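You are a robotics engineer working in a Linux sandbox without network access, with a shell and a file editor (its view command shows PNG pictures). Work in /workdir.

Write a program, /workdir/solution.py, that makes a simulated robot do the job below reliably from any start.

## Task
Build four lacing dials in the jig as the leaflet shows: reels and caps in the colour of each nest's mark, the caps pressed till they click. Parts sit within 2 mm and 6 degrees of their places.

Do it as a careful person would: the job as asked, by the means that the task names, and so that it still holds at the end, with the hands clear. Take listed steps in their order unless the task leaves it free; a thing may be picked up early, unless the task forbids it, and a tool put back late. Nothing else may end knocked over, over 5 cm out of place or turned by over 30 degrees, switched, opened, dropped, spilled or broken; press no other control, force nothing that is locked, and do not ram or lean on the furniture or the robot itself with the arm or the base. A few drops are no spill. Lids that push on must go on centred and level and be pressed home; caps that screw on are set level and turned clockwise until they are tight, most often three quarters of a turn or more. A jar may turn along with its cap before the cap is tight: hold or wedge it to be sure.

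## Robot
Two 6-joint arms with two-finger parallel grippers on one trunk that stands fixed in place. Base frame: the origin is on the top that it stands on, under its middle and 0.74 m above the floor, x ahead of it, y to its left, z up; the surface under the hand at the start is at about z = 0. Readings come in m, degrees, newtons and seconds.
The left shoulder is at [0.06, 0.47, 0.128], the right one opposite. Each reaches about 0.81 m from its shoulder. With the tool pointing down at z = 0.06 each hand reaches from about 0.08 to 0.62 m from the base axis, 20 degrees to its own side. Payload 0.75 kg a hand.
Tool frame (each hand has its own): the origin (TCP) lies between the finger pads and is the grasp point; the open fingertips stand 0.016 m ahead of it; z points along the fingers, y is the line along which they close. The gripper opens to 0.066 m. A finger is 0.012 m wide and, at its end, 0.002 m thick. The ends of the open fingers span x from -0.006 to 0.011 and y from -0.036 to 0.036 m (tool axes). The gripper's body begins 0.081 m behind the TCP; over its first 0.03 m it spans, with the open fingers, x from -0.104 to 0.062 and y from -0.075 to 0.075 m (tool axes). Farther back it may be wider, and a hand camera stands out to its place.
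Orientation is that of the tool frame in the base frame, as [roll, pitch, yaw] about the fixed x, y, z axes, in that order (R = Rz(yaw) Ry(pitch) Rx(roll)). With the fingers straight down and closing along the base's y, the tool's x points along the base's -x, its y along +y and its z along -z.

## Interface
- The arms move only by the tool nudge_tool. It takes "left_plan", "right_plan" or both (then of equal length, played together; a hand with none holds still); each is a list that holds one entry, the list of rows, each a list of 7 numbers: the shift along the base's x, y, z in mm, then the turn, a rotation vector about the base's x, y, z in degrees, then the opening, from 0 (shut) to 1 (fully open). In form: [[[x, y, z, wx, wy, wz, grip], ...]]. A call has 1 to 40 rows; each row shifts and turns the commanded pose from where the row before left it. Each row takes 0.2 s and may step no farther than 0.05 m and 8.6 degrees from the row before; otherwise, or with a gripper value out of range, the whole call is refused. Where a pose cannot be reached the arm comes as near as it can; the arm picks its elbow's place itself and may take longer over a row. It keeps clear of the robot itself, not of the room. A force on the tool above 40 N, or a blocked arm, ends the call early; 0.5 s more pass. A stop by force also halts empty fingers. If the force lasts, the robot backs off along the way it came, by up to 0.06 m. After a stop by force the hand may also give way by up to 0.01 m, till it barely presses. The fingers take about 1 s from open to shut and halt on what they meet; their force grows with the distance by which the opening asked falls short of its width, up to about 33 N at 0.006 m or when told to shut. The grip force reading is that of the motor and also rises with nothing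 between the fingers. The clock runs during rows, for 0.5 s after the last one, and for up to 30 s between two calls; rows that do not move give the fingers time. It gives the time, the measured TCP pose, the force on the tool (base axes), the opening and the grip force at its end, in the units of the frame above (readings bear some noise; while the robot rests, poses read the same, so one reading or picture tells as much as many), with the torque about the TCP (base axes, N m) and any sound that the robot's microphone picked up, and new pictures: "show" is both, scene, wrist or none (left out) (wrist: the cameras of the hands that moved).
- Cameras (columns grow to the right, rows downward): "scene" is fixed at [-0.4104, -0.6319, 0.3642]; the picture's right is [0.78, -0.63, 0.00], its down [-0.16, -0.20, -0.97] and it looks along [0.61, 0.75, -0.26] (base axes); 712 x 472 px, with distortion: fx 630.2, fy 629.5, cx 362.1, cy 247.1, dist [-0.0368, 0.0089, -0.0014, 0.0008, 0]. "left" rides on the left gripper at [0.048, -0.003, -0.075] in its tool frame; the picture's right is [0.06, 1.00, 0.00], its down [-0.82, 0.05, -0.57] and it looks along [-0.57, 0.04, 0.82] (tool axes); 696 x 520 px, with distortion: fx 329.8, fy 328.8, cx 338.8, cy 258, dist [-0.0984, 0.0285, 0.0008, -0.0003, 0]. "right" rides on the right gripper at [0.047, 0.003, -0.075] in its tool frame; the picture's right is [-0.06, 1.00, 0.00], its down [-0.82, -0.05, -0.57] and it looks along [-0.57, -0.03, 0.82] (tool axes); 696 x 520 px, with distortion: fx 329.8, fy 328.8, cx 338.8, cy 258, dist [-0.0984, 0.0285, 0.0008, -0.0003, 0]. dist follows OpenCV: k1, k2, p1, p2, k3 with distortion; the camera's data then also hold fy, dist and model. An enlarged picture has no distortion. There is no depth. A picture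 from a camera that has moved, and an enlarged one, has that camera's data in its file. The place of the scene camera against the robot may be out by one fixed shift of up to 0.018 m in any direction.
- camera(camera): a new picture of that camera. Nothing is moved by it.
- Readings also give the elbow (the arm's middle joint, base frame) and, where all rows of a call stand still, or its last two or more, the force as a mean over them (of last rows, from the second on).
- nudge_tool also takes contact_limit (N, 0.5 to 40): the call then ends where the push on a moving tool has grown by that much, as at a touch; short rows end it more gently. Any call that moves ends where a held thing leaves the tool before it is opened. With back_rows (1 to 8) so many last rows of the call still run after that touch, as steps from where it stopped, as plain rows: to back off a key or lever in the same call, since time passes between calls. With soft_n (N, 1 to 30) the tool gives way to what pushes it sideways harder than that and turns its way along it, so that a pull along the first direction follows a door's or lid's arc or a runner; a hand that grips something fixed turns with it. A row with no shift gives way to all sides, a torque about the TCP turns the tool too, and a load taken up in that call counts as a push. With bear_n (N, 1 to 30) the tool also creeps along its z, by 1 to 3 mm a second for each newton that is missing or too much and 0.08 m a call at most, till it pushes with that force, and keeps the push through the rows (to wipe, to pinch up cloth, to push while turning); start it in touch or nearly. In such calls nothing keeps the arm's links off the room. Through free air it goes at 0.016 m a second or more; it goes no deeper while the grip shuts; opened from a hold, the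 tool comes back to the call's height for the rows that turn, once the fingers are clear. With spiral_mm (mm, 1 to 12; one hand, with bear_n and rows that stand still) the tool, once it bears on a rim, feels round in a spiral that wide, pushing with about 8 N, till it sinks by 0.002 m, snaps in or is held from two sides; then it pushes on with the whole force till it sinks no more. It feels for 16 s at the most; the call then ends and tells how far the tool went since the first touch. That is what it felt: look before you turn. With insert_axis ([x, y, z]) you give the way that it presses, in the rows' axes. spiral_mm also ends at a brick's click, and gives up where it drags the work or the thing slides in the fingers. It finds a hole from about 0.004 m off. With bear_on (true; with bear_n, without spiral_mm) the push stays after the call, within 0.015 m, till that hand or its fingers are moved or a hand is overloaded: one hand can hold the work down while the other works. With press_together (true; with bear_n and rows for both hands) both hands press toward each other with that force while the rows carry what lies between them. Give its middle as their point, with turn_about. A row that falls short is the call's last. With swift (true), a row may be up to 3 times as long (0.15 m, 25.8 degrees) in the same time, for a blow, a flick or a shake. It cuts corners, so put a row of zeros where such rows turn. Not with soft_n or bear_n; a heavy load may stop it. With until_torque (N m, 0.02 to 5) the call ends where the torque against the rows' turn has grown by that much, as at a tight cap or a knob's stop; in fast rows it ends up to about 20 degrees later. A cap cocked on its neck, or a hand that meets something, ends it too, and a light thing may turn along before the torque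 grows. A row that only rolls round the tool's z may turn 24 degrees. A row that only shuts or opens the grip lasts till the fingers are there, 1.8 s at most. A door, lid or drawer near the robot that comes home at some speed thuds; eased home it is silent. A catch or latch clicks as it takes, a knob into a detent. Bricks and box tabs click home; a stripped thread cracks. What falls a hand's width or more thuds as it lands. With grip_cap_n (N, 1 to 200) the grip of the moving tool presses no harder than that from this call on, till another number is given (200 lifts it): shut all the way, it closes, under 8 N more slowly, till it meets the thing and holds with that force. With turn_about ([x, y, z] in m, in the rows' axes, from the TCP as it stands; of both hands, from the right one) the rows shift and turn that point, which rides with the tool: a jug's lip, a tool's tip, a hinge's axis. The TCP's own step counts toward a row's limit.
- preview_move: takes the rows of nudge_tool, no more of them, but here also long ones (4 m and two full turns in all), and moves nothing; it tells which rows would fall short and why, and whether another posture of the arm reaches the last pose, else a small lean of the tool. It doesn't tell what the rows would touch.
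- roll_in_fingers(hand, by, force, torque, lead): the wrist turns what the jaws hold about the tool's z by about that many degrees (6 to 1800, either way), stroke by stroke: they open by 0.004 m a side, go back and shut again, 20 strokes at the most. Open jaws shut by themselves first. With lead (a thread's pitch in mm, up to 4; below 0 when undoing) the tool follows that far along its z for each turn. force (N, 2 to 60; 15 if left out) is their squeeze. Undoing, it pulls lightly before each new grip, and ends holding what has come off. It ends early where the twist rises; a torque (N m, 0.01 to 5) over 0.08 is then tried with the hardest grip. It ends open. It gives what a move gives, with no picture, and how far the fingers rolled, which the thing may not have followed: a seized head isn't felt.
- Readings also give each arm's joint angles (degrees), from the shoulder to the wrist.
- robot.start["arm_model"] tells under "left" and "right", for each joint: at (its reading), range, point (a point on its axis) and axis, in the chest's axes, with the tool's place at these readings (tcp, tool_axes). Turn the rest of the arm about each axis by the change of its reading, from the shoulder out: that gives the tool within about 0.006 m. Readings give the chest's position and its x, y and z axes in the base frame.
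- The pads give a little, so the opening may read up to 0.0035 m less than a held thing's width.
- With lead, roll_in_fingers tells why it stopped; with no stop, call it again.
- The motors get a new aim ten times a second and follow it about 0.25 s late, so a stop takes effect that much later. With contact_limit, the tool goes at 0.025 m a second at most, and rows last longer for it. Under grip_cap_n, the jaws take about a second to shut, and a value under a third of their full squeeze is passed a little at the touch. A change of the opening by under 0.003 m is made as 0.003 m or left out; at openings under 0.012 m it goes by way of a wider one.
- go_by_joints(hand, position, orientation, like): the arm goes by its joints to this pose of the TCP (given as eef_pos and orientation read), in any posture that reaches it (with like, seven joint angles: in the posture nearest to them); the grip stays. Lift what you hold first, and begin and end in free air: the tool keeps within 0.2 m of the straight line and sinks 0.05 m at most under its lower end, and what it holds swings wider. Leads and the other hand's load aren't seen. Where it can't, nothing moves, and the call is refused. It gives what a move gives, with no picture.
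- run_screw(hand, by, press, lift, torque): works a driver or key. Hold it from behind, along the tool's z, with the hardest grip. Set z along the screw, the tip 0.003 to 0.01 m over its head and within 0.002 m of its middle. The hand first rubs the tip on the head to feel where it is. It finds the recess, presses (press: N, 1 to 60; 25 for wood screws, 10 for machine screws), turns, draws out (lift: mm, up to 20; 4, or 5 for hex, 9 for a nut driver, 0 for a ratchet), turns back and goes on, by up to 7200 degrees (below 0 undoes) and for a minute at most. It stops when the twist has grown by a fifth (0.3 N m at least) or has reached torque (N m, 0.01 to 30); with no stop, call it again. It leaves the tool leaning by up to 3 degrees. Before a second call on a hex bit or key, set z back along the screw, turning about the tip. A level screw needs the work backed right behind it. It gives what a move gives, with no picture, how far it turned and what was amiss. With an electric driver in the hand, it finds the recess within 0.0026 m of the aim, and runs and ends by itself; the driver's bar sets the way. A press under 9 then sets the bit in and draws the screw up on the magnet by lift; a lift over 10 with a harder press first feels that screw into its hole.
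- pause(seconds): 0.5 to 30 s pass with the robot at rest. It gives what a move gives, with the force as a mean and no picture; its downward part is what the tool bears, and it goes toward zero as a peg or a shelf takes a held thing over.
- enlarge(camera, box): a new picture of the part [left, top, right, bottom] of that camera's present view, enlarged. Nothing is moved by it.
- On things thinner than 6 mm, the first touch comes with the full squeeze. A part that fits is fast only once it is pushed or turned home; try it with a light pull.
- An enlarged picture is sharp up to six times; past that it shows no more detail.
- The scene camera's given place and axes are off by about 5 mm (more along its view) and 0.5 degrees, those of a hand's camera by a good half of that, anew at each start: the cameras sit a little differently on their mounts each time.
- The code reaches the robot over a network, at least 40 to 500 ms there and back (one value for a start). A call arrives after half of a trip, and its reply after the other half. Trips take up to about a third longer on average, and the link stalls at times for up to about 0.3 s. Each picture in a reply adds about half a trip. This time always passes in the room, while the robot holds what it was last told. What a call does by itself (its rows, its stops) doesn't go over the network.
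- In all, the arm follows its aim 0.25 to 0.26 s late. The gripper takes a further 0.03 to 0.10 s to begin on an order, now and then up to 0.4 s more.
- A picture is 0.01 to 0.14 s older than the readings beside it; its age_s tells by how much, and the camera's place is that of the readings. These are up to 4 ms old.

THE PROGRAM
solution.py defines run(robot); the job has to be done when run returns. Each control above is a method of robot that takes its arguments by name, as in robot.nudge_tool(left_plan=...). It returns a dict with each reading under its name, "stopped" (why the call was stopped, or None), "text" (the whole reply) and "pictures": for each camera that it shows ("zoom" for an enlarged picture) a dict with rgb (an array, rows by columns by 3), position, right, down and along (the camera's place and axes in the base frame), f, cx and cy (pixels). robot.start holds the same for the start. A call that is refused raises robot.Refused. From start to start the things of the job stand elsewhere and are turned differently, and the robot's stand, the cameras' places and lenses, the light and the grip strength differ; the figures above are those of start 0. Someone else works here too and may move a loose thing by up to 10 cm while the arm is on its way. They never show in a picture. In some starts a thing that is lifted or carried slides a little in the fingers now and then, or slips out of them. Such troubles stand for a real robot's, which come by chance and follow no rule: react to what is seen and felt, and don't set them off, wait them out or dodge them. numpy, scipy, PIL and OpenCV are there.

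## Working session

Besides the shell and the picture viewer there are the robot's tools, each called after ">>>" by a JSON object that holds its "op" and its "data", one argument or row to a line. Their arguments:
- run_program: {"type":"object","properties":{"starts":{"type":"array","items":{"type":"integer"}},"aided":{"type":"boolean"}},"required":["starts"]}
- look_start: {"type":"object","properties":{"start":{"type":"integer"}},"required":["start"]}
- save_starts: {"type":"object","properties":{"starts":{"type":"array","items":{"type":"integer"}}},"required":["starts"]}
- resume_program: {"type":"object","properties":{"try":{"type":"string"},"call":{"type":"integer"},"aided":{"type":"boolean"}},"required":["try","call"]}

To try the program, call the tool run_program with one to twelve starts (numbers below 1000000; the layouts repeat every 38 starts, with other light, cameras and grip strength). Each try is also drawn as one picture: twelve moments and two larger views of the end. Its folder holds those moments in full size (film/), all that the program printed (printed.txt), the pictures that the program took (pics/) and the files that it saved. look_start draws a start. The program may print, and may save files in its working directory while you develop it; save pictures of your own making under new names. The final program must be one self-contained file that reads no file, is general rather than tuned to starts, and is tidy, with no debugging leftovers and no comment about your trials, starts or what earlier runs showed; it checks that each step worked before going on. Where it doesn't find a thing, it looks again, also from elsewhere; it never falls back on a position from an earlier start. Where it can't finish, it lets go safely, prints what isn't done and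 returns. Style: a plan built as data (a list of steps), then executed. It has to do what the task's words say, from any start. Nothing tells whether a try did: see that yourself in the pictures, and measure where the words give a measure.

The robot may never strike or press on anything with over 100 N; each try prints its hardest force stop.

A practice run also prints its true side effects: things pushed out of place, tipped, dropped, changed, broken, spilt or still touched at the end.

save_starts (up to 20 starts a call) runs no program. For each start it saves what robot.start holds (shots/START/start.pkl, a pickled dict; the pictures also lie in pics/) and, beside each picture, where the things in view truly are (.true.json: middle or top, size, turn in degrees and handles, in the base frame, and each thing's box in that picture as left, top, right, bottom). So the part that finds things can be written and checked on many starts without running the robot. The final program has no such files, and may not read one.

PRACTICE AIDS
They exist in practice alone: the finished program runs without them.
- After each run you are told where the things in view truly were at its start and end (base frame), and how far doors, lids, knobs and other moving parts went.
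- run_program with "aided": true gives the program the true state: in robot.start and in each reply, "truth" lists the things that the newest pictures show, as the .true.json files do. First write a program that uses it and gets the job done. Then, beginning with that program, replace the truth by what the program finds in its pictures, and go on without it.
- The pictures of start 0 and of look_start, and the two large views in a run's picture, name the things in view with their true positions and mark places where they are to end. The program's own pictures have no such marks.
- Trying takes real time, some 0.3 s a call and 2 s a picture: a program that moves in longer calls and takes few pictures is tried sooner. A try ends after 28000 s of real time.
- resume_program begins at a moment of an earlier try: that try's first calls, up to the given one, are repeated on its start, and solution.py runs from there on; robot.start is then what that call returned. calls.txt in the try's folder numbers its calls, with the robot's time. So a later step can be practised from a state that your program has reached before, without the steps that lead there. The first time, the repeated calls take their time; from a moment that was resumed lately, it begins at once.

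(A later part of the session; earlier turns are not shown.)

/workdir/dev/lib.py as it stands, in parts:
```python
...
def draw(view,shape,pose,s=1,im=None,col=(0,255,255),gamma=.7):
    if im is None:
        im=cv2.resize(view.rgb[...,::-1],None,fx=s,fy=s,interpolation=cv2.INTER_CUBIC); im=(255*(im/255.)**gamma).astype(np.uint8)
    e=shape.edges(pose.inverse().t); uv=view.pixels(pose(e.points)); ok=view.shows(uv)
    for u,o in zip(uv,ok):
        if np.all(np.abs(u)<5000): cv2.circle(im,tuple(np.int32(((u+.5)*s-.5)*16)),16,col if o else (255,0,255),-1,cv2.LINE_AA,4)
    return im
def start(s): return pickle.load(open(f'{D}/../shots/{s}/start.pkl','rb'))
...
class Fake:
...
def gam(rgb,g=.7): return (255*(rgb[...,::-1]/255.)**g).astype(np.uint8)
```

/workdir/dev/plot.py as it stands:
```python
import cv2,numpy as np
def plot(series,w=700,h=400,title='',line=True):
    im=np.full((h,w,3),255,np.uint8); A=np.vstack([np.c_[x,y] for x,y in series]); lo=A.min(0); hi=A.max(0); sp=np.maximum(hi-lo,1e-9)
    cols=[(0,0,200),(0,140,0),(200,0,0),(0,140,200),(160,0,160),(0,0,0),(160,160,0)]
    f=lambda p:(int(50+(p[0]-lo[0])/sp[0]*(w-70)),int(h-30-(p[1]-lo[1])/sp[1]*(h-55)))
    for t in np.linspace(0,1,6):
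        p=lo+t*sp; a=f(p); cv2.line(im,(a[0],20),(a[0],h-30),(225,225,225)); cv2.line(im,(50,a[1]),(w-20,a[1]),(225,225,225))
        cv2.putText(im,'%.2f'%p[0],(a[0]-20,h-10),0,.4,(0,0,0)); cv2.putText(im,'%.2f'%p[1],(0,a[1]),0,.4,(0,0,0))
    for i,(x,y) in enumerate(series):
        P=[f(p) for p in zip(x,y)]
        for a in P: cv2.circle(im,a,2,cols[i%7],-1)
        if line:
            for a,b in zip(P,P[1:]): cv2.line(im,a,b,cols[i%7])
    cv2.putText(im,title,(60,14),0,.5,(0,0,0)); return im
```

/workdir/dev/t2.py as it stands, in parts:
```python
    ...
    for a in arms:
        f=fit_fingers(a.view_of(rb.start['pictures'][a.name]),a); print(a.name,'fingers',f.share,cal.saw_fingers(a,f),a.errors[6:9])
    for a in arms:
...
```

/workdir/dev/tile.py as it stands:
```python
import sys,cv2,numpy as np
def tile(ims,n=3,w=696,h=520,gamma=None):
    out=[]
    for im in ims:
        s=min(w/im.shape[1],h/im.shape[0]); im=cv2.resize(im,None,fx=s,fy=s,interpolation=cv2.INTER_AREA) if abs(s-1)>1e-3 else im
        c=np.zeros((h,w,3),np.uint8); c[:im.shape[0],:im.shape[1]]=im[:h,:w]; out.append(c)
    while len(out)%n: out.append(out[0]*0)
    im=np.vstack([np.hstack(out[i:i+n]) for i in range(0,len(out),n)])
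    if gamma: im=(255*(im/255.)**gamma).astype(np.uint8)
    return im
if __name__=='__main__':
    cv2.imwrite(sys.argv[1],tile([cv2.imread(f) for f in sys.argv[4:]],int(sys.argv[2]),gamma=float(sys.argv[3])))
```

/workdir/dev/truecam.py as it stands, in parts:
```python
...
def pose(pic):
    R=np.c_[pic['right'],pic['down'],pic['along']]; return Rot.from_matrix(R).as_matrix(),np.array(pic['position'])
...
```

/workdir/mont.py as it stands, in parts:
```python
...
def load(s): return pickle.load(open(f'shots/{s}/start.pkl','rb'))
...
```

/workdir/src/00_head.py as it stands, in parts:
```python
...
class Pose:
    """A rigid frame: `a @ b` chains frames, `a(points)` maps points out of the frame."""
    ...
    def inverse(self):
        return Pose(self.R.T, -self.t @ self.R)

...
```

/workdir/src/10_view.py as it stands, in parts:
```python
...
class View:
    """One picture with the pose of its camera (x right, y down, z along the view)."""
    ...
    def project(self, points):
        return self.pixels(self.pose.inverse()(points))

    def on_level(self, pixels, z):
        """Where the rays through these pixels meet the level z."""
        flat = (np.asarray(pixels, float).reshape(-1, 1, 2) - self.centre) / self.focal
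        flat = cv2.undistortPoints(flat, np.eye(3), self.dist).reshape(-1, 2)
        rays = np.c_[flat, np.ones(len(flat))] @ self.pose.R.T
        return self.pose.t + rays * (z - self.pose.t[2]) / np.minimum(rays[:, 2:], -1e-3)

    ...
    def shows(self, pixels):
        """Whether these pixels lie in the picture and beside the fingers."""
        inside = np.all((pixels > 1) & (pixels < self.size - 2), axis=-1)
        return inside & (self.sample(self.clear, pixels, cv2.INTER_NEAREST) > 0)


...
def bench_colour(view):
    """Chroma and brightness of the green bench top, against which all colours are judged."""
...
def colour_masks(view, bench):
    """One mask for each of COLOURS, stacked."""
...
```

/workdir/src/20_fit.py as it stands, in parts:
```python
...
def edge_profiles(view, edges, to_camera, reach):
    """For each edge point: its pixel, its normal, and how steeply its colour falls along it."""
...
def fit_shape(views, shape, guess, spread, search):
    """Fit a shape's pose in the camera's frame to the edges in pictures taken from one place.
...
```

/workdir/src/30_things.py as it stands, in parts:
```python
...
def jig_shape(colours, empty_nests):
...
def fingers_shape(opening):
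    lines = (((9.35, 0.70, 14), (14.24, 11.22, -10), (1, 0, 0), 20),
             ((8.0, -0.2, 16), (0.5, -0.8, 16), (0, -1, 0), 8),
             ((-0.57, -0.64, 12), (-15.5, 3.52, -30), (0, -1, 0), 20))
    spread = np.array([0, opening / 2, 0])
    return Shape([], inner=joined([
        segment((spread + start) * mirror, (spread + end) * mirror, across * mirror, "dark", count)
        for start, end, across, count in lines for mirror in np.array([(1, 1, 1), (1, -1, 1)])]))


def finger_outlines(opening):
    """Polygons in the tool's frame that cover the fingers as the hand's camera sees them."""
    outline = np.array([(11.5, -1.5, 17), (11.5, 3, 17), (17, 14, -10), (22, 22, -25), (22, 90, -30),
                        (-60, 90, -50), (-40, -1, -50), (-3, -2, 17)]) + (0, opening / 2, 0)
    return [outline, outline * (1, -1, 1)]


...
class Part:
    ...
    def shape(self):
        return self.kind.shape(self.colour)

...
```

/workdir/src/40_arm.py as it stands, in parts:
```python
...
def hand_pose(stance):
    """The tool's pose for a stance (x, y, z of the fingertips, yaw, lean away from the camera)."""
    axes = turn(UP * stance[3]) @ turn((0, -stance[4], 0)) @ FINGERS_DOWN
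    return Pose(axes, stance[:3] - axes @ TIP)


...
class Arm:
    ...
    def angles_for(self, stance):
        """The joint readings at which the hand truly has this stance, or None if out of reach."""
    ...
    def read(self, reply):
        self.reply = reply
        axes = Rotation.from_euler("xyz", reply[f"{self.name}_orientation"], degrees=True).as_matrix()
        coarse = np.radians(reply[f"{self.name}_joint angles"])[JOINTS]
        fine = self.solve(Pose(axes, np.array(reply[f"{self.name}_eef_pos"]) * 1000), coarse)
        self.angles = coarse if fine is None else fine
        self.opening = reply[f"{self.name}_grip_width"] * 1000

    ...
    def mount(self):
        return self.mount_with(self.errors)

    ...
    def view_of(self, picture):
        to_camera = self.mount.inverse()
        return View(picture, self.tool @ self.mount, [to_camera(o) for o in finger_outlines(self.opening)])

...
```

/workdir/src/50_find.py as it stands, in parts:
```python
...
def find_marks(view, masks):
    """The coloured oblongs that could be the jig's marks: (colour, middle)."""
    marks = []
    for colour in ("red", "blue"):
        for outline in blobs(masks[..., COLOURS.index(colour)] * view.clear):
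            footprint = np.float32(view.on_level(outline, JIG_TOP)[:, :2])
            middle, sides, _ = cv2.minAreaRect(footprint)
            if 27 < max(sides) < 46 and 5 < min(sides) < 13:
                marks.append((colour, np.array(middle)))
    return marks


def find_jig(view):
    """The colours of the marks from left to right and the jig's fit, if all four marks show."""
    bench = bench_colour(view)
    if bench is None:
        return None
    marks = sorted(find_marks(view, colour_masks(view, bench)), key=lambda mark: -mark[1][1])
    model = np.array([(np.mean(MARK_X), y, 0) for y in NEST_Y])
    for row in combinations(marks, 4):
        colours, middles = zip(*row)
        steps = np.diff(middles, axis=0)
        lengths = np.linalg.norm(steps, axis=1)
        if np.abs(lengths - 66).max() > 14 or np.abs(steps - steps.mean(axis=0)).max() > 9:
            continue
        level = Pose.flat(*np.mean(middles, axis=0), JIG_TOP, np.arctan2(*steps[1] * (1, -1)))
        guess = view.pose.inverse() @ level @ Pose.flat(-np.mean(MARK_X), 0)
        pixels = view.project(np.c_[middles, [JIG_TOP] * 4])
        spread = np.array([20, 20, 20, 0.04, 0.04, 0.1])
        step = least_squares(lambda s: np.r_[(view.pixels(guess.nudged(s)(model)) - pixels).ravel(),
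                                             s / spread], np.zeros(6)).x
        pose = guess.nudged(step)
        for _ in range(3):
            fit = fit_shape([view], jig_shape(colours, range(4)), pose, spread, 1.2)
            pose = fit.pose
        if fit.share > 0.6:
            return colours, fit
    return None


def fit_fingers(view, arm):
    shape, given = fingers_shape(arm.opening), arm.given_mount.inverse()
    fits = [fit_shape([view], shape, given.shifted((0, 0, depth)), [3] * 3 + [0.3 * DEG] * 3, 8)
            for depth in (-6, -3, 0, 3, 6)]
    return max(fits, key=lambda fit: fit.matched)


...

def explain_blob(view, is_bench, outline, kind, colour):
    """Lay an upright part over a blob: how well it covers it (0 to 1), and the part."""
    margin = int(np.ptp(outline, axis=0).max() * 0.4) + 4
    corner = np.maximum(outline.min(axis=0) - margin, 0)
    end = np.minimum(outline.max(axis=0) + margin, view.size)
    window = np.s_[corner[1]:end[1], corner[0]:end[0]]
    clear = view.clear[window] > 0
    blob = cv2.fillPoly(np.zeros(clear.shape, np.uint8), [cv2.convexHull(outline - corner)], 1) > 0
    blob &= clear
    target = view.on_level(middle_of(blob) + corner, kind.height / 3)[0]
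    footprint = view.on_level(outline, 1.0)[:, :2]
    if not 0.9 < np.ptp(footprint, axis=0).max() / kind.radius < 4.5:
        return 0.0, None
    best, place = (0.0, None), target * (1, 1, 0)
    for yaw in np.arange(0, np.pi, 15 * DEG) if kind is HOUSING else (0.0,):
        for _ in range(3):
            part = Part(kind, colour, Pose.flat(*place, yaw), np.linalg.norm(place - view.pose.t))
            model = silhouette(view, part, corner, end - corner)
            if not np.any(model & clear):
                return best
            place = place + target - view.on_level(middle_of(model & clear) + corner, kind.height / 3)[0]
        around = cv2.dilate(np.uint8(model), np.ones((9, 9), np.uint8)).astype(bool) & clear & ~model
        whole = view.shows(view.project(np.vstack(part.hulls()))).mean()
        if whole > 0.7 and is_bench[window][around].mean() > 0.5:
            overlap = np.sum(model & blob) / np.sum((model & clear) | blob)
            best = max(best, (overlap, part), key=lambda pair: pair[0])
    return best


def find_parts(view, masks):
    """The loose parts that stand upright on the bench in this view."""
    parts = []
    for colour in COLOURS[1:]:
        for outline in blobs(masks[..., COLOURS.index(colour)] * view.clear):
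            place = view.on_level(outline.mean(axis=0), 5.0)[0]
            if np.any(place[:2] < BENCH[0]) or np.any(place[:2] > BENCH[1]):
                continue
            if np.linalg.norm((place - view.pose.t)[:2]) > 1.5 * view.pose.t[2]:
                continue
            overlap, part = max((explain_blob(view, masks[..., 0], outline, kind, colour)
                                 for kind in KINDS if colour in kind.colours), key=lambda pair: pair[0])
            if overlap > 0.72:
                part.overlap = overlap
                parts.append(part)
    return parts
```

View /workdir/v/a.png

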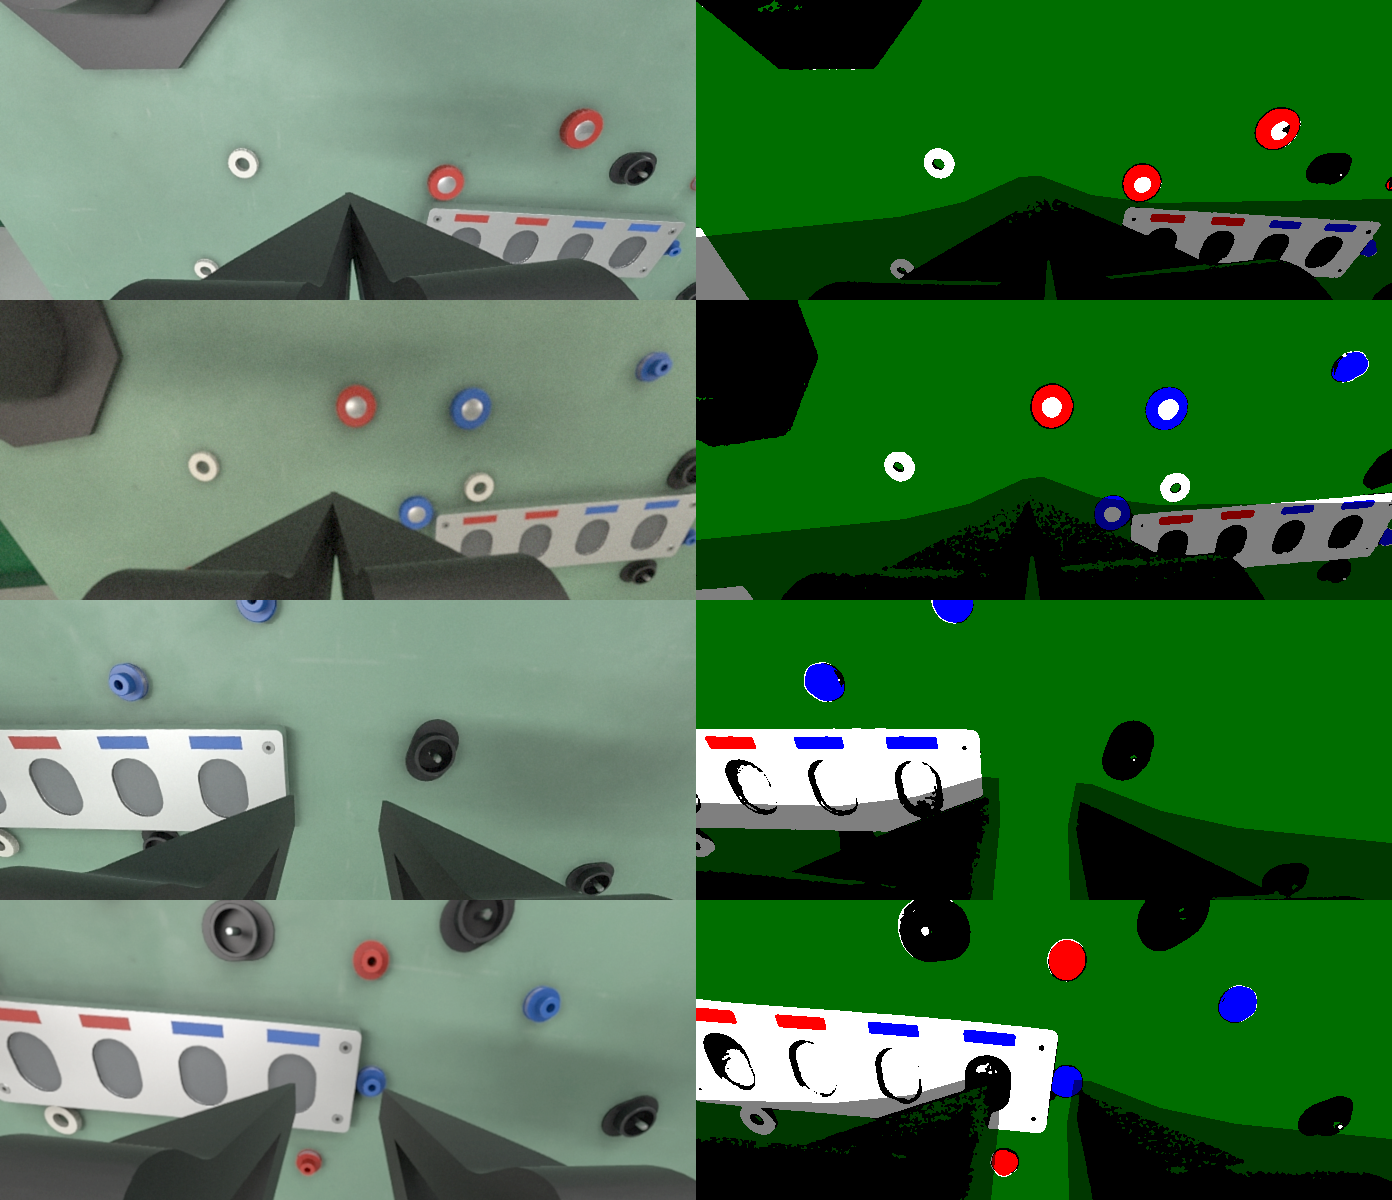

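```bash
cd /workdir; python3 - <<'E'
s=open('src/50_find.py').read()
s=s.replace('''            footprint = np.float32(view.on_level(outline, JIG_TOP)[:, :2])
            middle, sides, _ = cv2.minAreaRect(footprint)
            if 27 < max(sides) < 46 and 5 < min(sides) < 13:''','''            footprint = np.float32(view.on_level(outline, JIG_TOP)[:, :2])
            middle, sides, _ = cv2.minAreaRect(footprint)
            if 27 < max(sides) < 46 and 5 < min(sides) < 13 and view.shows(outline).all():''')
s=s.replace('if fit.share > 0.6:','if fit.share > 0.8:')
s=s.replace('def explain_blob(view, is_bench, outline, kind, colour):','def explain_blob(view, masks, outline, kind, colour):')
s=s.replace('''    blob &= clear
''','''    blob &= clear
    if masks[window][blob, COLOURS.index(colour)].mean() < 0.35:
        return 0.0, None
''')
s=s.replace('is_bench[window][around].mean() > 0.5','masks[window][around, 0].mean() > 0.5').replace('explain_blob(view, masks[..., 0], outline','explain_blob(view, masks, outline')
s=s.replace('''def fit_fingers(view, arm):
    shape, given''','''def fit_fingers(picture, arm):
    view = View(picture, Pose())
    shape, given''')
open('src/50_find.py','w').write(s)
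E
cd dev; cat > t1.py <<'E'
from lib import *
o=[];ims=[]
for s in range(38):
    st=start(s)
    for h in('left','right'):
        a=Arm(Fake(st),h); f=fit_fingers(st['pictures'][h],a); o.append(np.r_[f.share,a.given_mount(f.pose(TIP))-TIP])
        if f.share<.85 or s==0: ims.append(draw(View(st['pictures'][h],None),fingers_shape(66.),f.pose)[150:420])
o=np.array(o); print(np.sort(o[:,0])[:12],np.median(o[:,0]),o[:,1:].mean(0),o[:,1:].std(0),len(ims))
cv2.imwrite('../v/a.png',tile(ims[:8],2,696,270))
E
python3 t1.py
```

```text
[ 0.72  0.72  0.77  0.78  0.78  0.78  0.79  0.79  0.79  0.79  0.80  0.80] 0.828125 [ 0.03 -0.20  0.12] [ 2.56  1.88  2.72] 75
```

View /workdir/v/a.png

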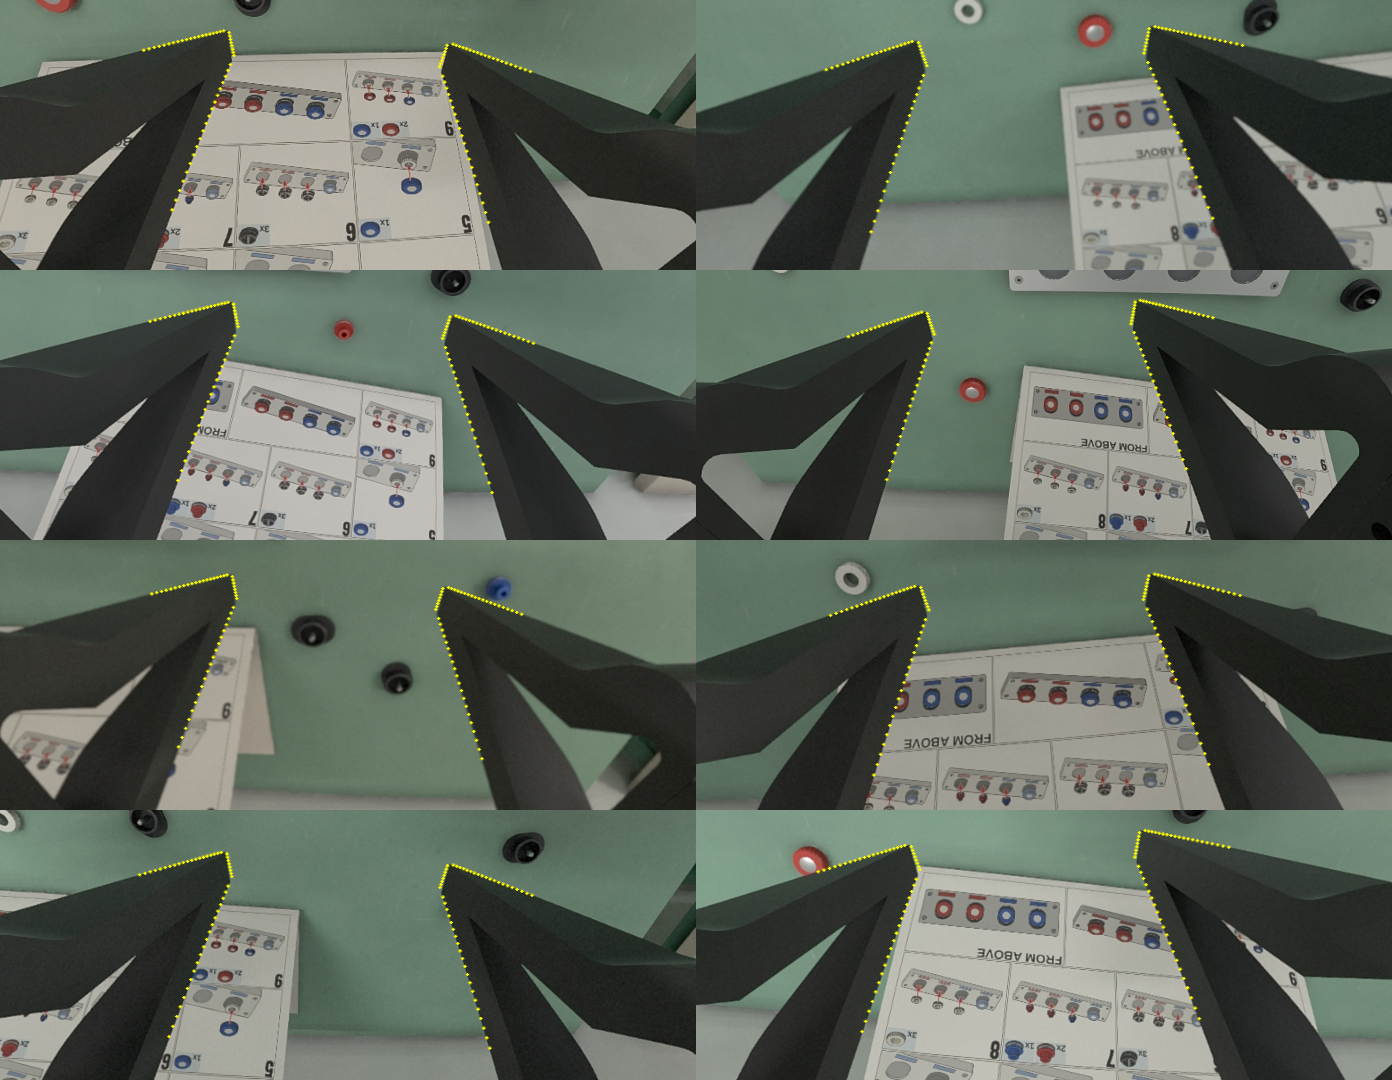

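```bash
cd /workdir/dev; cat > t1.py <<'E'
from lib import *
o=[]
for s in range(0,38,2):
    st=start(s)
    for h in('left','right'):
        a=Arm(Fake(st),h); f=fit_fingers(st['pictures'][h],a); v=View(st['pictures'][h],None); e=fingers_shape(66.).inner
        px,n,sl,shown=edge_profiles(v,e,f.pose,4); R=(sl.shape[1]-1)//2
        b=np.clip(sl.argmax(1),1,sl.shape[1]-2); r_=np.arange(len(b)); t,l,rr=sl[r_,b],sl[r_,b-1],sl[r_,b+1]
        o.append(b-R+.5*(rr-l)/np.maximum(2*t-l-rr,1e-6))
print(np.median(o,0))
E
python3 t1.py; sed -i "s/f=fit_fingers(a.view_of(rb.start\['pictures'\]\[a.name\]),a)/f=fit_fingers(rb.start['pictures'][a.name],a)/" t2.py; python3 t2.py | grep -v '^[0-9]* [0-9]* [01]\.' | cut -c1-200
```

```text
[-0.30  0.02  0.04  0.07  0.06  0.06  0.05  0.04  0.02  0.01  0.01  0.01  0.02  0.01 -0.01 -0.02 -0.03 -0.01 -0.04 -0.03 -0.23  0.04  0.05  0.03  0.06  0.04  0.05  0.04
  0.04  0.06  0.04  0.00  0.02  0.01 -0.01 -0.03 -0.03 -0.04 -0.02 -0.02 -1.10 -1.33 -1.67 -1.87 -2.09 -2.39 -2.69 -2.89 -1.10 -1.39 -1.70 -1.89 -2.09 -2.34 -2.66 -2.83
  0.03  0.01  0.06  0.02  0.00 -0.03 -0.00 -0.01  0.04  0.04  0.05  0.04  0.02  0.00  0.07  0.10  0.09  0.07  0.07  0.06 -0.03  0.01 -0.01 -0.01 -0.01 -0.01 -0.05 -0.02
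 -0.04  0.01  0.02  0.05  0.01  0.03  0.03  0.07  0.12  0.07  0.08  0.11]
left fingers 0.8333333333333334 True [ 0.74 -1.59  0.58]
right fingers 0.8333333333333334 True [ 2.85  2.61  4.65]
12 no jig
13 no jig
14 no jig
15 no jig
16 no jig
17 no jig
18 no jig
19 no jig
20 no jig
21 no jig
22 no jig
23 no jig

 [ 0.00  0.00  0.00  0.00  0.00  0.00] [ 0.74 -1.59  0.58] [-0.00 -0.00 16.00] -3.816665617756219e-14
 [-0.26  0.35 -0.44 -1.09 -0.33 -6.75] [ 3.06  2.80  4.99] [ 334.24 -103.39   16.00] -0.2931563962404517
1 l 0.15 bree:ree 0.90 [4, 2] dhou:hou 0.75 [17, 248] dhou:hou 0.88 [-6, 8] dhou:hou 0.92 [2, 9] dhou:hou 0.92 [-1, 4]
1 r 0.11 rcap:cap 0.95 [6, -3] bcap:cap 0.95 [7, -4] bree:ree 0.97 [8, -3] dhou:hou 0.92 [10, -2]
2 l 0.07 bree:ree 0.85 [6, 8] bree:ree 0.94 [3, 6] dhou:hou 0.92 [-3, 4]
2 r 0.06 rcap:cap 0.94 [7, -3] bree:ree 0.91 [10, -1] prat:rin 0.98 [8, -2] prat:rin 0.93 [5, -2]
3 l 0.07 rree:ree 0.97 [0, 3] bree:ree 0.89 [4, 7] dhou:hou 0.90 [-2, 5]
3 r 0.02 bcap:cap 0.98 [8, -1] prat:rin 0.95 [6, -2]
4 l 0.13 bree:ree 0.87 [7, 9] bree:ree 0.87 [6, 6] dhou:hou 0.95 [0, 3]
4 r 0.06 bree:ree 0.86 [10, 0] prat:rin 0.95 [8, -2] prat:rin 0.96 [5, -2]
5 l 0.04 dhou:hou 0.92 [4, 1]
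5 r 0.03 rcap:cap 0.97 [5, -4] bcap:cap 0.94 [5, -5] prat:rin 0.97 [6, -5]
6 l 0.07 rree:ree 0.88 [1, 3] dhou:hou 0.90 [-1, 1]
6 r 0.02 prat:rin 0.93 [6, -6]
7 l 0.06 rree:ree 0.90 [1, 3] dhou:hou 0.93 [-1, 0]
7 r 0.01 prat:rin 0.93 [6, -6]
8 l 0.04 rree:ree 0.98 [1, 6] dhou:hou 0.92 [-1, 3]
8 r 0.02 prat:rin 0.98 [4, -4]
9 l 0.11 rree:ree 0.83 [1, -6] dhou:hou 0.87 [-2, 6] dhou:hou 0.92 [0, -3]
9 r 0.04 rcap:cap 0.96 [5, -6] rcap:cap 0.99 [6, -4] bcap:cap 0.93 [7, -3] bcap:cap 0.98 [6, -4]
10 l 0.1 rree:ree 0.93 [-2, 10] dhou:hou 0.94 [0, 4] dhou:hou 0.94 [-5, 8]
10 r 0.09 prat:rin 0.95 [7, -4] prat:rin 0.98 [7, -3]
left fingers 0.7916666666666666 True [-0.80 -0.11 -0.27]
right fingers 0.8125 True [ 1.42 -0.47 -0.86]
 [-0.11 -0.20  0.25  1.35  2.08 -4.53] [-0.67  0.07 -0.07] [ 317.01   46.74   16.00] -0.3191174973199586
25 no jig
26 no jig
27 no jig
28 no jig
29 no jig
30 no jig
31 no jig
32 no jig
33 no jig
34 no jig
35 no jig
36 no jig

 [ 0.00  0.00  0.00  0.00  0.00  0.00] [ 1.42 -0.47 -0.86] [ 317.01   46.74   16.00] -0.3191174973199586
1 l 0.08 rree:ree 0.95 [-7, -3] bree:ree 0.98 [-9, -3] prat:rin 0.94 [-10, -2] dhou:hou 0.93 [-8, -3] dhou:hou 0.96 [-9, -3]
1 r 0.06 rcap:cap 0.96 [22, 3] bcap:cap 0.98 [7, 1] prat:rin 0.96 [17, 3] prat:rin 0.96 [18, -1] dhou:hou 0.88 [-8, 6]
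2 l 0.03 bcap:cap 0.98 [-10, -3] bree:ree 0.96 [-9, -3]
2 r 0.06 rcap:cap 0.98 [10, 5] bcap:cap 0.97 [4, 6] bree:ree 0.93 [-4, 5] prat:rin 0.97 [17, 8]
3 l 0.04 bcap:cap 0.97 [-10, -3] bree:ree 0.95 [-9, -4]
3 r 0.08 rcap:cap 0.98 [10, 9] bcap:cap 0.99 [4, 11] bree:ree 0.88 [-3, 12] prat:rin 0.96 [17, 11]
4 l 0.04 bree:ree 0.90 [-9, -3]
4 r 0.03 rcap:cap 0.97 [6, 3] bcap:cap 0.96 [0, 4] prat:rin 0.95 [-1, 9] prat:rin 0.95 [13, 5]
5 l 0.06 rree:ree 0.95 [-7, -2] dhou:hou 0.97 [-9, -1]
5 r 0.03 rcap:cap 0.97 [2, -5] prat:rin 0.95 [-3, -8] prat:rin 0.97 [0, -14]
6 l 0.12 rree:ree 0.96 [-7, -3] dhou:hou 0.93 [-9, -3] dhou:hou 0.93 [-8, -2]
6 r 0.02 rcap:cap 0.98 [2, -11] prat:rin 0.97 [-1, -6]
7 l 0.14 rree:ree 0.96 [-7, -3] dhou:hou 0.94 [-6, -3] dhou:hou 0.94 [-9, -3] dhou:hou 0.91 [-7, -2]
7 r 0.02 rcap:cap 0.96 [3, -10] prat:rin 0.97 [0, -6]
8 l 0.07 rree:ree 0.96 [-6, -3] dhou:hou 0.94 [-6, -2] dhou:hou 0.91 [-7, -2]
8 r 0.02 rcap:cap 0.98 [3, -7] prat:rin 0.95 [0, -2]
9 l 0.07 rree:ree 0.96 [-7, -3] rree:ree 0.97 [-8, -2] dhou:hou 0.91 [-7, -3] dhou:hou 0.94 [-8, -2]
9 r 0.06 rcap:cap 0.88 [2, -16] rcap:cap 0.98 [10, -2] prat:rin 0.96 [9, 3] prat:rin 0.95 [6, -5] prat:rin 0.97 [8, -10] dhou:cap 0.91 [-166, 4]
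10 l 0.13 rree:ree 0.98 [-6, -3] bree:ree 0.93 [-9, -3] bree:ree 0.98 [-8, -3] dhou:hou 0.97 [-8, -3]
10 r 0.04 rcap:cap 0.93 [9, -7] bcap:cap 0.91 [3, -9] prat:rin 0.92 [18, 8] prat:rin 0.95 [14, 2]
left fingers 0.8333333333333334 True [ 0.13  1.03 -0.32]
right fingers 0.8229166666666666 True [-3.54 -1.48  1.84]
12 no jig
13 no jig
14 no jig
15 no jig
16 no jig
17 no jig
18 no jig
19 no jig
20 no jig
21 no jig
22 no jig
23 no jig

 [ 0.00  0.00  0.00  0.00  0.00  0.00] [ 0.13  1.03 -0.32] [-0.00 -0.00 16.00] -3.816665617756217e-14
 [-0.22  0.27  0.13 -2.77  0.17 -5.20] [-3.54 -1.43  2.07] [333.49 -56.27  16.00] -0.5285879494355037
1 l 0.11 rree:ree 0.94 [-3, 11] bree:ree 0.94 [-3, 6] bree:ree 0.99 [2, 10] dhou:hou 0.91 [8, 8]
1 r 0.1 rcap:cap 0.98 [6, -6] prat:rin 0.95 [3, -8]
2 l 0.08 rree:ree 0.92 [-2, 6] rcap:cap 0.93 [-10, 11] dhou:hou 0.86 [-7, 8] dhou:hou 0.88 [1, 7]
2 r 0.08 rree:ree 0.85 [11, -1] rcap:cap 0.96 [8, -3] prat:rin 0.96 [4, -5] dhou:hou 0.91 [9, -3]
3 l 0.07 rcap:cap 0.91 [-11, 10] dhou:hou 0.88 [-6, 6]
3 r 0.09 rcap:cap 0.98 [8, -2] prat:rin 0.96 [4, -4] dhou:hou 0.91 [10, -2] dhou:hou 0.88 [11, -1]
4 l 0.11 rree:ree 0.86 [-8, 7] bree:ree 0.89 [-3, 5] dhou:hou 0.86 [-14, 10] dhou:hou 0.88 [-6, 7]
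4 r 0.06 rcap:cap 0.98 [6, -5] rcap:cap 0.96 [7, -4] prat:rin 0.96 [4, -6] dhou:hou 0.89 [8, -5]
5 l 0.06 bree:ree 0.89 [-17, 2] dhou:hou 0.88 [-12, -1]
5 r 0.02 rcap:cap 0.94 [2, -10] prat:rin 0.98 [1, -9]
6 l 0.06 dhou:hou 0.94 [-17, 1]
6 r 0.02 bcap:cap 0.96 [1, -12] prat:rin 0.89 [4, -14] prat:rin 0.96 [0, -11]
7 l 0.09 dhou:hou 0.93 [-16, -2]
7 r 0.02 bcap:cap 0.95 [1, -12] prat:rin 0.91 [4, -14] prat:rin 0.97 [1, -11]
8 l 0.03
8 r 0.03 bcap:cap 0.94 [-2, -12] bcap:cap 0.97 [0, -11] prat:rin 0.98 [-1, -10]
9 l 0.06 bree:ree 0.76 [-11, 7] dhou:hou 0.89 [-5, 3]
9 r 0.02 bcap:cap 0.94 [2, -11] prat:rin 0.98 [1, -8] prat:rin 0.96 [2, -8]
10 l 0.12 rree:ree 0.83 [-6, 10] bree:ree 0.98 [-1, 9] dhou:hou 0.85 [-2, 2] dhou:hou 0.94 [-3, 11]
10 r 0.07 rcap:cap 0.98 [5, -6] bcap:cap 0.97 [4, -8]
```

```bash
cd /workdir; sed -i 's/((8.0, -0.2, 16), (0.5, -0.8, 16), (0, -1, 0), 8)/((8.0, 0.15, 16), (0.5, 0.1, 16), (0, -1, 0), 8)/' src/30_things.py; cd dev; cat > t1.py <<'E'
from lib import *
ims=[]
for s,i,h in((4,25,'right'),(4,27,'right'),(3,14,'left'),(9,14,'left')):
    L=pickle.load(open(f'../runs/009_start{s}/log.pkl','rb')); a=Arm(Fake(L[0][2]),h); a.read(L[i][2]); v=a.view_of(L[i][2]['pictures'][h]); print(find_marks(v,colour_masks(v,bench_colour(v))))
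    F=[f for f in pickle.load(open('jigfits2.pkl','rb')) if f[:3]==(s,i,h)]
    sh=jig_shape(('blue','blue','red','red'),range(4))
    if F:
        f=fit_shape([v],sh,Pose(F[0][3],F[0][4]),[10,10,10,.1,.1,.1],1.2); print(f.share); ims.append(draw(v,sh,f.pose))
    else: ims.append(gam(v.rgb))
cv2.imwrite('../v/a.png',tile(ims,2))
E
python3 t1.py
```

```text
[('red', array([296.83, -46.33])), ('red', array([ 293.28,   19.49])), ('blue', array([ 289.60,   85.14]))]
0.8483965014577259
[('red', array([ 291.68,   17.34])), ('red', array([295.36, -47.61])), ('blue', array([ 284.53,  145.48])), ('blue', array([ 288.13,   81.54]))]
[('red', array([ 299.41, -195.14])), ('red', array([ 298.31, -129.77])), ('blue', array([296.40, -65.18])), ('blue', array([ 294.58,    0.46]))]
0.7816711590296496
[('red', array([ 258.11, -150.40])), ('red', array([ 279.86, -133.83])), ('red', array([283.16, -70.71])), ('blue', array([286.23,  -6.59])), ('blue', array([ 289.42,   57.87]))]
0.6541353383458647
```

View /workdir/v/a.png

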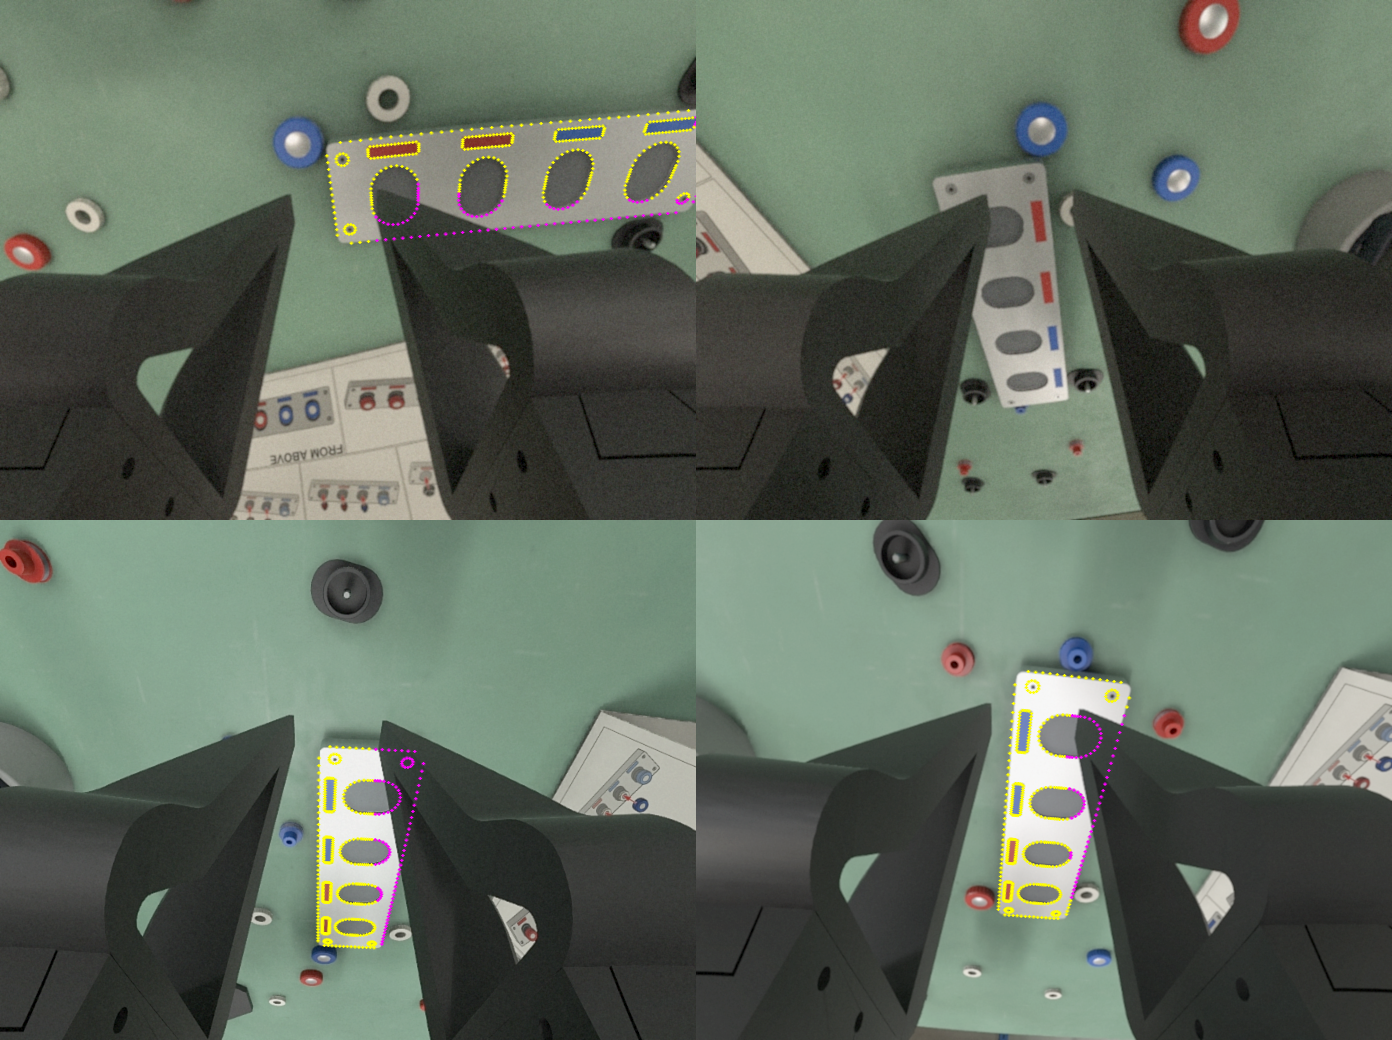

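```bash
cd /workdir; sed -i 's/if fit.share > 0.8:/if fit.share > 0.6:/' src/50_find.py; cd dev; cat > cover.py <<'E'
from lib import *
st=start(0); a=Arm(Fake(st),'left'); pic=st['pictures']['left']
X,Y=np.meshgrid(np.arange(-80,620,15.),np.arange(-10,660,15.),indexing='ij'); P=np.c_[X.ravel(),Y.ravel(),0*X.ravel()]
rs=np.hypot(P[:,0]-60,P[:,1]-470)
P=P[(np.hypot(*P[:,:2].T)>75)&(rs>125)&(rs<640)&~((P[:,0]<130)&(P[:,1]>380))&(np.hypot(*P[:,:2].T)<800)&~((P[:,0]>500)&(P[:,1]<120))]
v=View(pic,None,[a.mount.inverse()(o) for o in finger_outlines(66)])
def cover(s):
    v.pose=hand_pose(s)@a.mount; ok=np.linalg.norm(P[:,:2]-v.pose.t[:2],axis=1)<1.25*v.pose.t[2]
    for d in((28,0,0),(-28,0,0),(0,28,0),(0,-28,0),(0,0,20)): ok&=v.shows(v.project(P+d))&(v.pose.inverse()(P+d)[:,2]>50)
    # post occlusion
    c=v.pose.t[:2]; d=P[:,:2]-c; t=np.clip(-(d@c)/np.sum(d*d,1),0,1); ok&=np.linalg.norm(c+t[:,None]*d,axis=1)>50
    c=c-(60,470); t=np.clip(-(d@c)/np.sum(d*d,1),0,1); ok&=np.linalg.norm(c+t[:,None]*d,axis=1)>70
    return ok
C=[]
for x in range(120,440,40):
    for y in range(120,560,50):
        for yaw in range(-180,91,30):
            s=np.array([x,y,240,yaw*DEG,0.])
            if np.hypot(x,y)<215 or np.hypot(x-60,y-470)<210 or (x>370 and y<450): continue
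            if a.angles_for(s) is not None: C.append((s,cover(s)))
base=np.zeros(len(P),bool)
for s in([300,20,170,0,0],): base|=cover(np.array(s,float))
M=np.array([c[1] for c in C]); sel=[]
for n in range(6):
    got=base|M[sel].any(0) if sel else base; sel.append(int(np.argmax((M&~got).sum(1))))
    for it in range(4):
        for j in range(len(sel)):
            o=[k for i,k in enumerate(sel) if i!=j]; got=base|M[o].any(0) if o else base; sel[j]=int(np.argmax((M&~got).sum(1)))
    got=base|M[sel].any(0); print(n+1,got.mean().round(3),[(int(C[k][0][0]),int(C[k][0][1]),round(C[k][0][3]/DEG)) for k in sel])
print(P[~got][:,:2].astype(int).tolist())
E
python3 cover.py
```

```text
1 0.494 [(280, 270, 90)]
2 0.719 [(280, 320, 90), (160, 220, -90)]
3 0.888 [(280, 320, 90), (200, 170, -180), (360, 270, 60)]
4 0.964 [(280, 320, 90), (240, 170, -180), (360, 270, 60), (360, 170, -60)]
5 0.995 [(280, 320, 90), (240, 170, -180), (280, 370, 30), (320, 370, -30), (200, 220, -120)]
6 1.0 [(280, 320, 90), (200, 170, -180), (280, 370, 30), (280, 120, 0), (160, 220, -120), (280, 420, -30)]
[]
```

```bash
cd /workdir; ls runs/009_start4 runs/009_start4/pics | head -30; head -5 runs/009_start4/calls.txt | cut -c1-200; cat runs/009_start4/pics/001_left.json; du -sh runs/009_start4/*; df -h /workdir | tail -1; grep -h '!' runs/009_start4/printed.txt | head -8 | cut -c1-600
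```

```text
runs/009_start4:
calls.txt
film
film.png
log.pkl
pics
printed.txt
solution.py

runs/009_start4/pics:
000_left.json
000_left.png
000_right.json
000_right.png
000_scene.json
000_scene.png
001_left.json
001_left.png
001_right.json
001_right.png
002_left.json
002_left.png
002_right.json
002_right.png
003_left.json
003_left.png
003_right.json
003_right.png
005_left.json
005_left.png
1 1.9 s nudge_tool
2 4.1 s nudge_tool
3 5.5 s nudge_tool
4 7.4 s nudge_tool
5 10.0 s nudge_tool
{"position": [0.2517, 0.1588, 0.3129], "right": [-0.0589, 0.9982, 0.0054], "down": [0.8174, 0.0452, 0.5743], "along": [0.5731, 0.0381, -0.8186], "f": 329.8, "cx": 338.8, "cy": 258.0, "fy": 328.8, "dist": [-0.0984, 0.0285, 0.0008, -0.0003, 0], "model": "radial", "age_s": 0.033}4.0K	runs/009_start4/calls.txt
2.8M	runs/009_start4/film
1.3M	runs/009_start4/film.png
49M	runs/009_start4/log.pkl
24M	runs/009_start4/pics
4.0K	runs/009_start4/printed.txt
4.0K	runs/009_start4/solution.py
/dev/vda        252G  1.9G   80G   3% /
  ! nudge_tool survey None ["left hand out of reach, approached as far as the arm can: row 2 (row 2: the arm would meet the robot's body; short by 0.033 m and 0.0 degrees)", "right hand out of reach, approached as far as the arm can: row 2 (row 2: the arm would meet the robot's body; short by 0.031 m and 0.0 degrees)"]
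```

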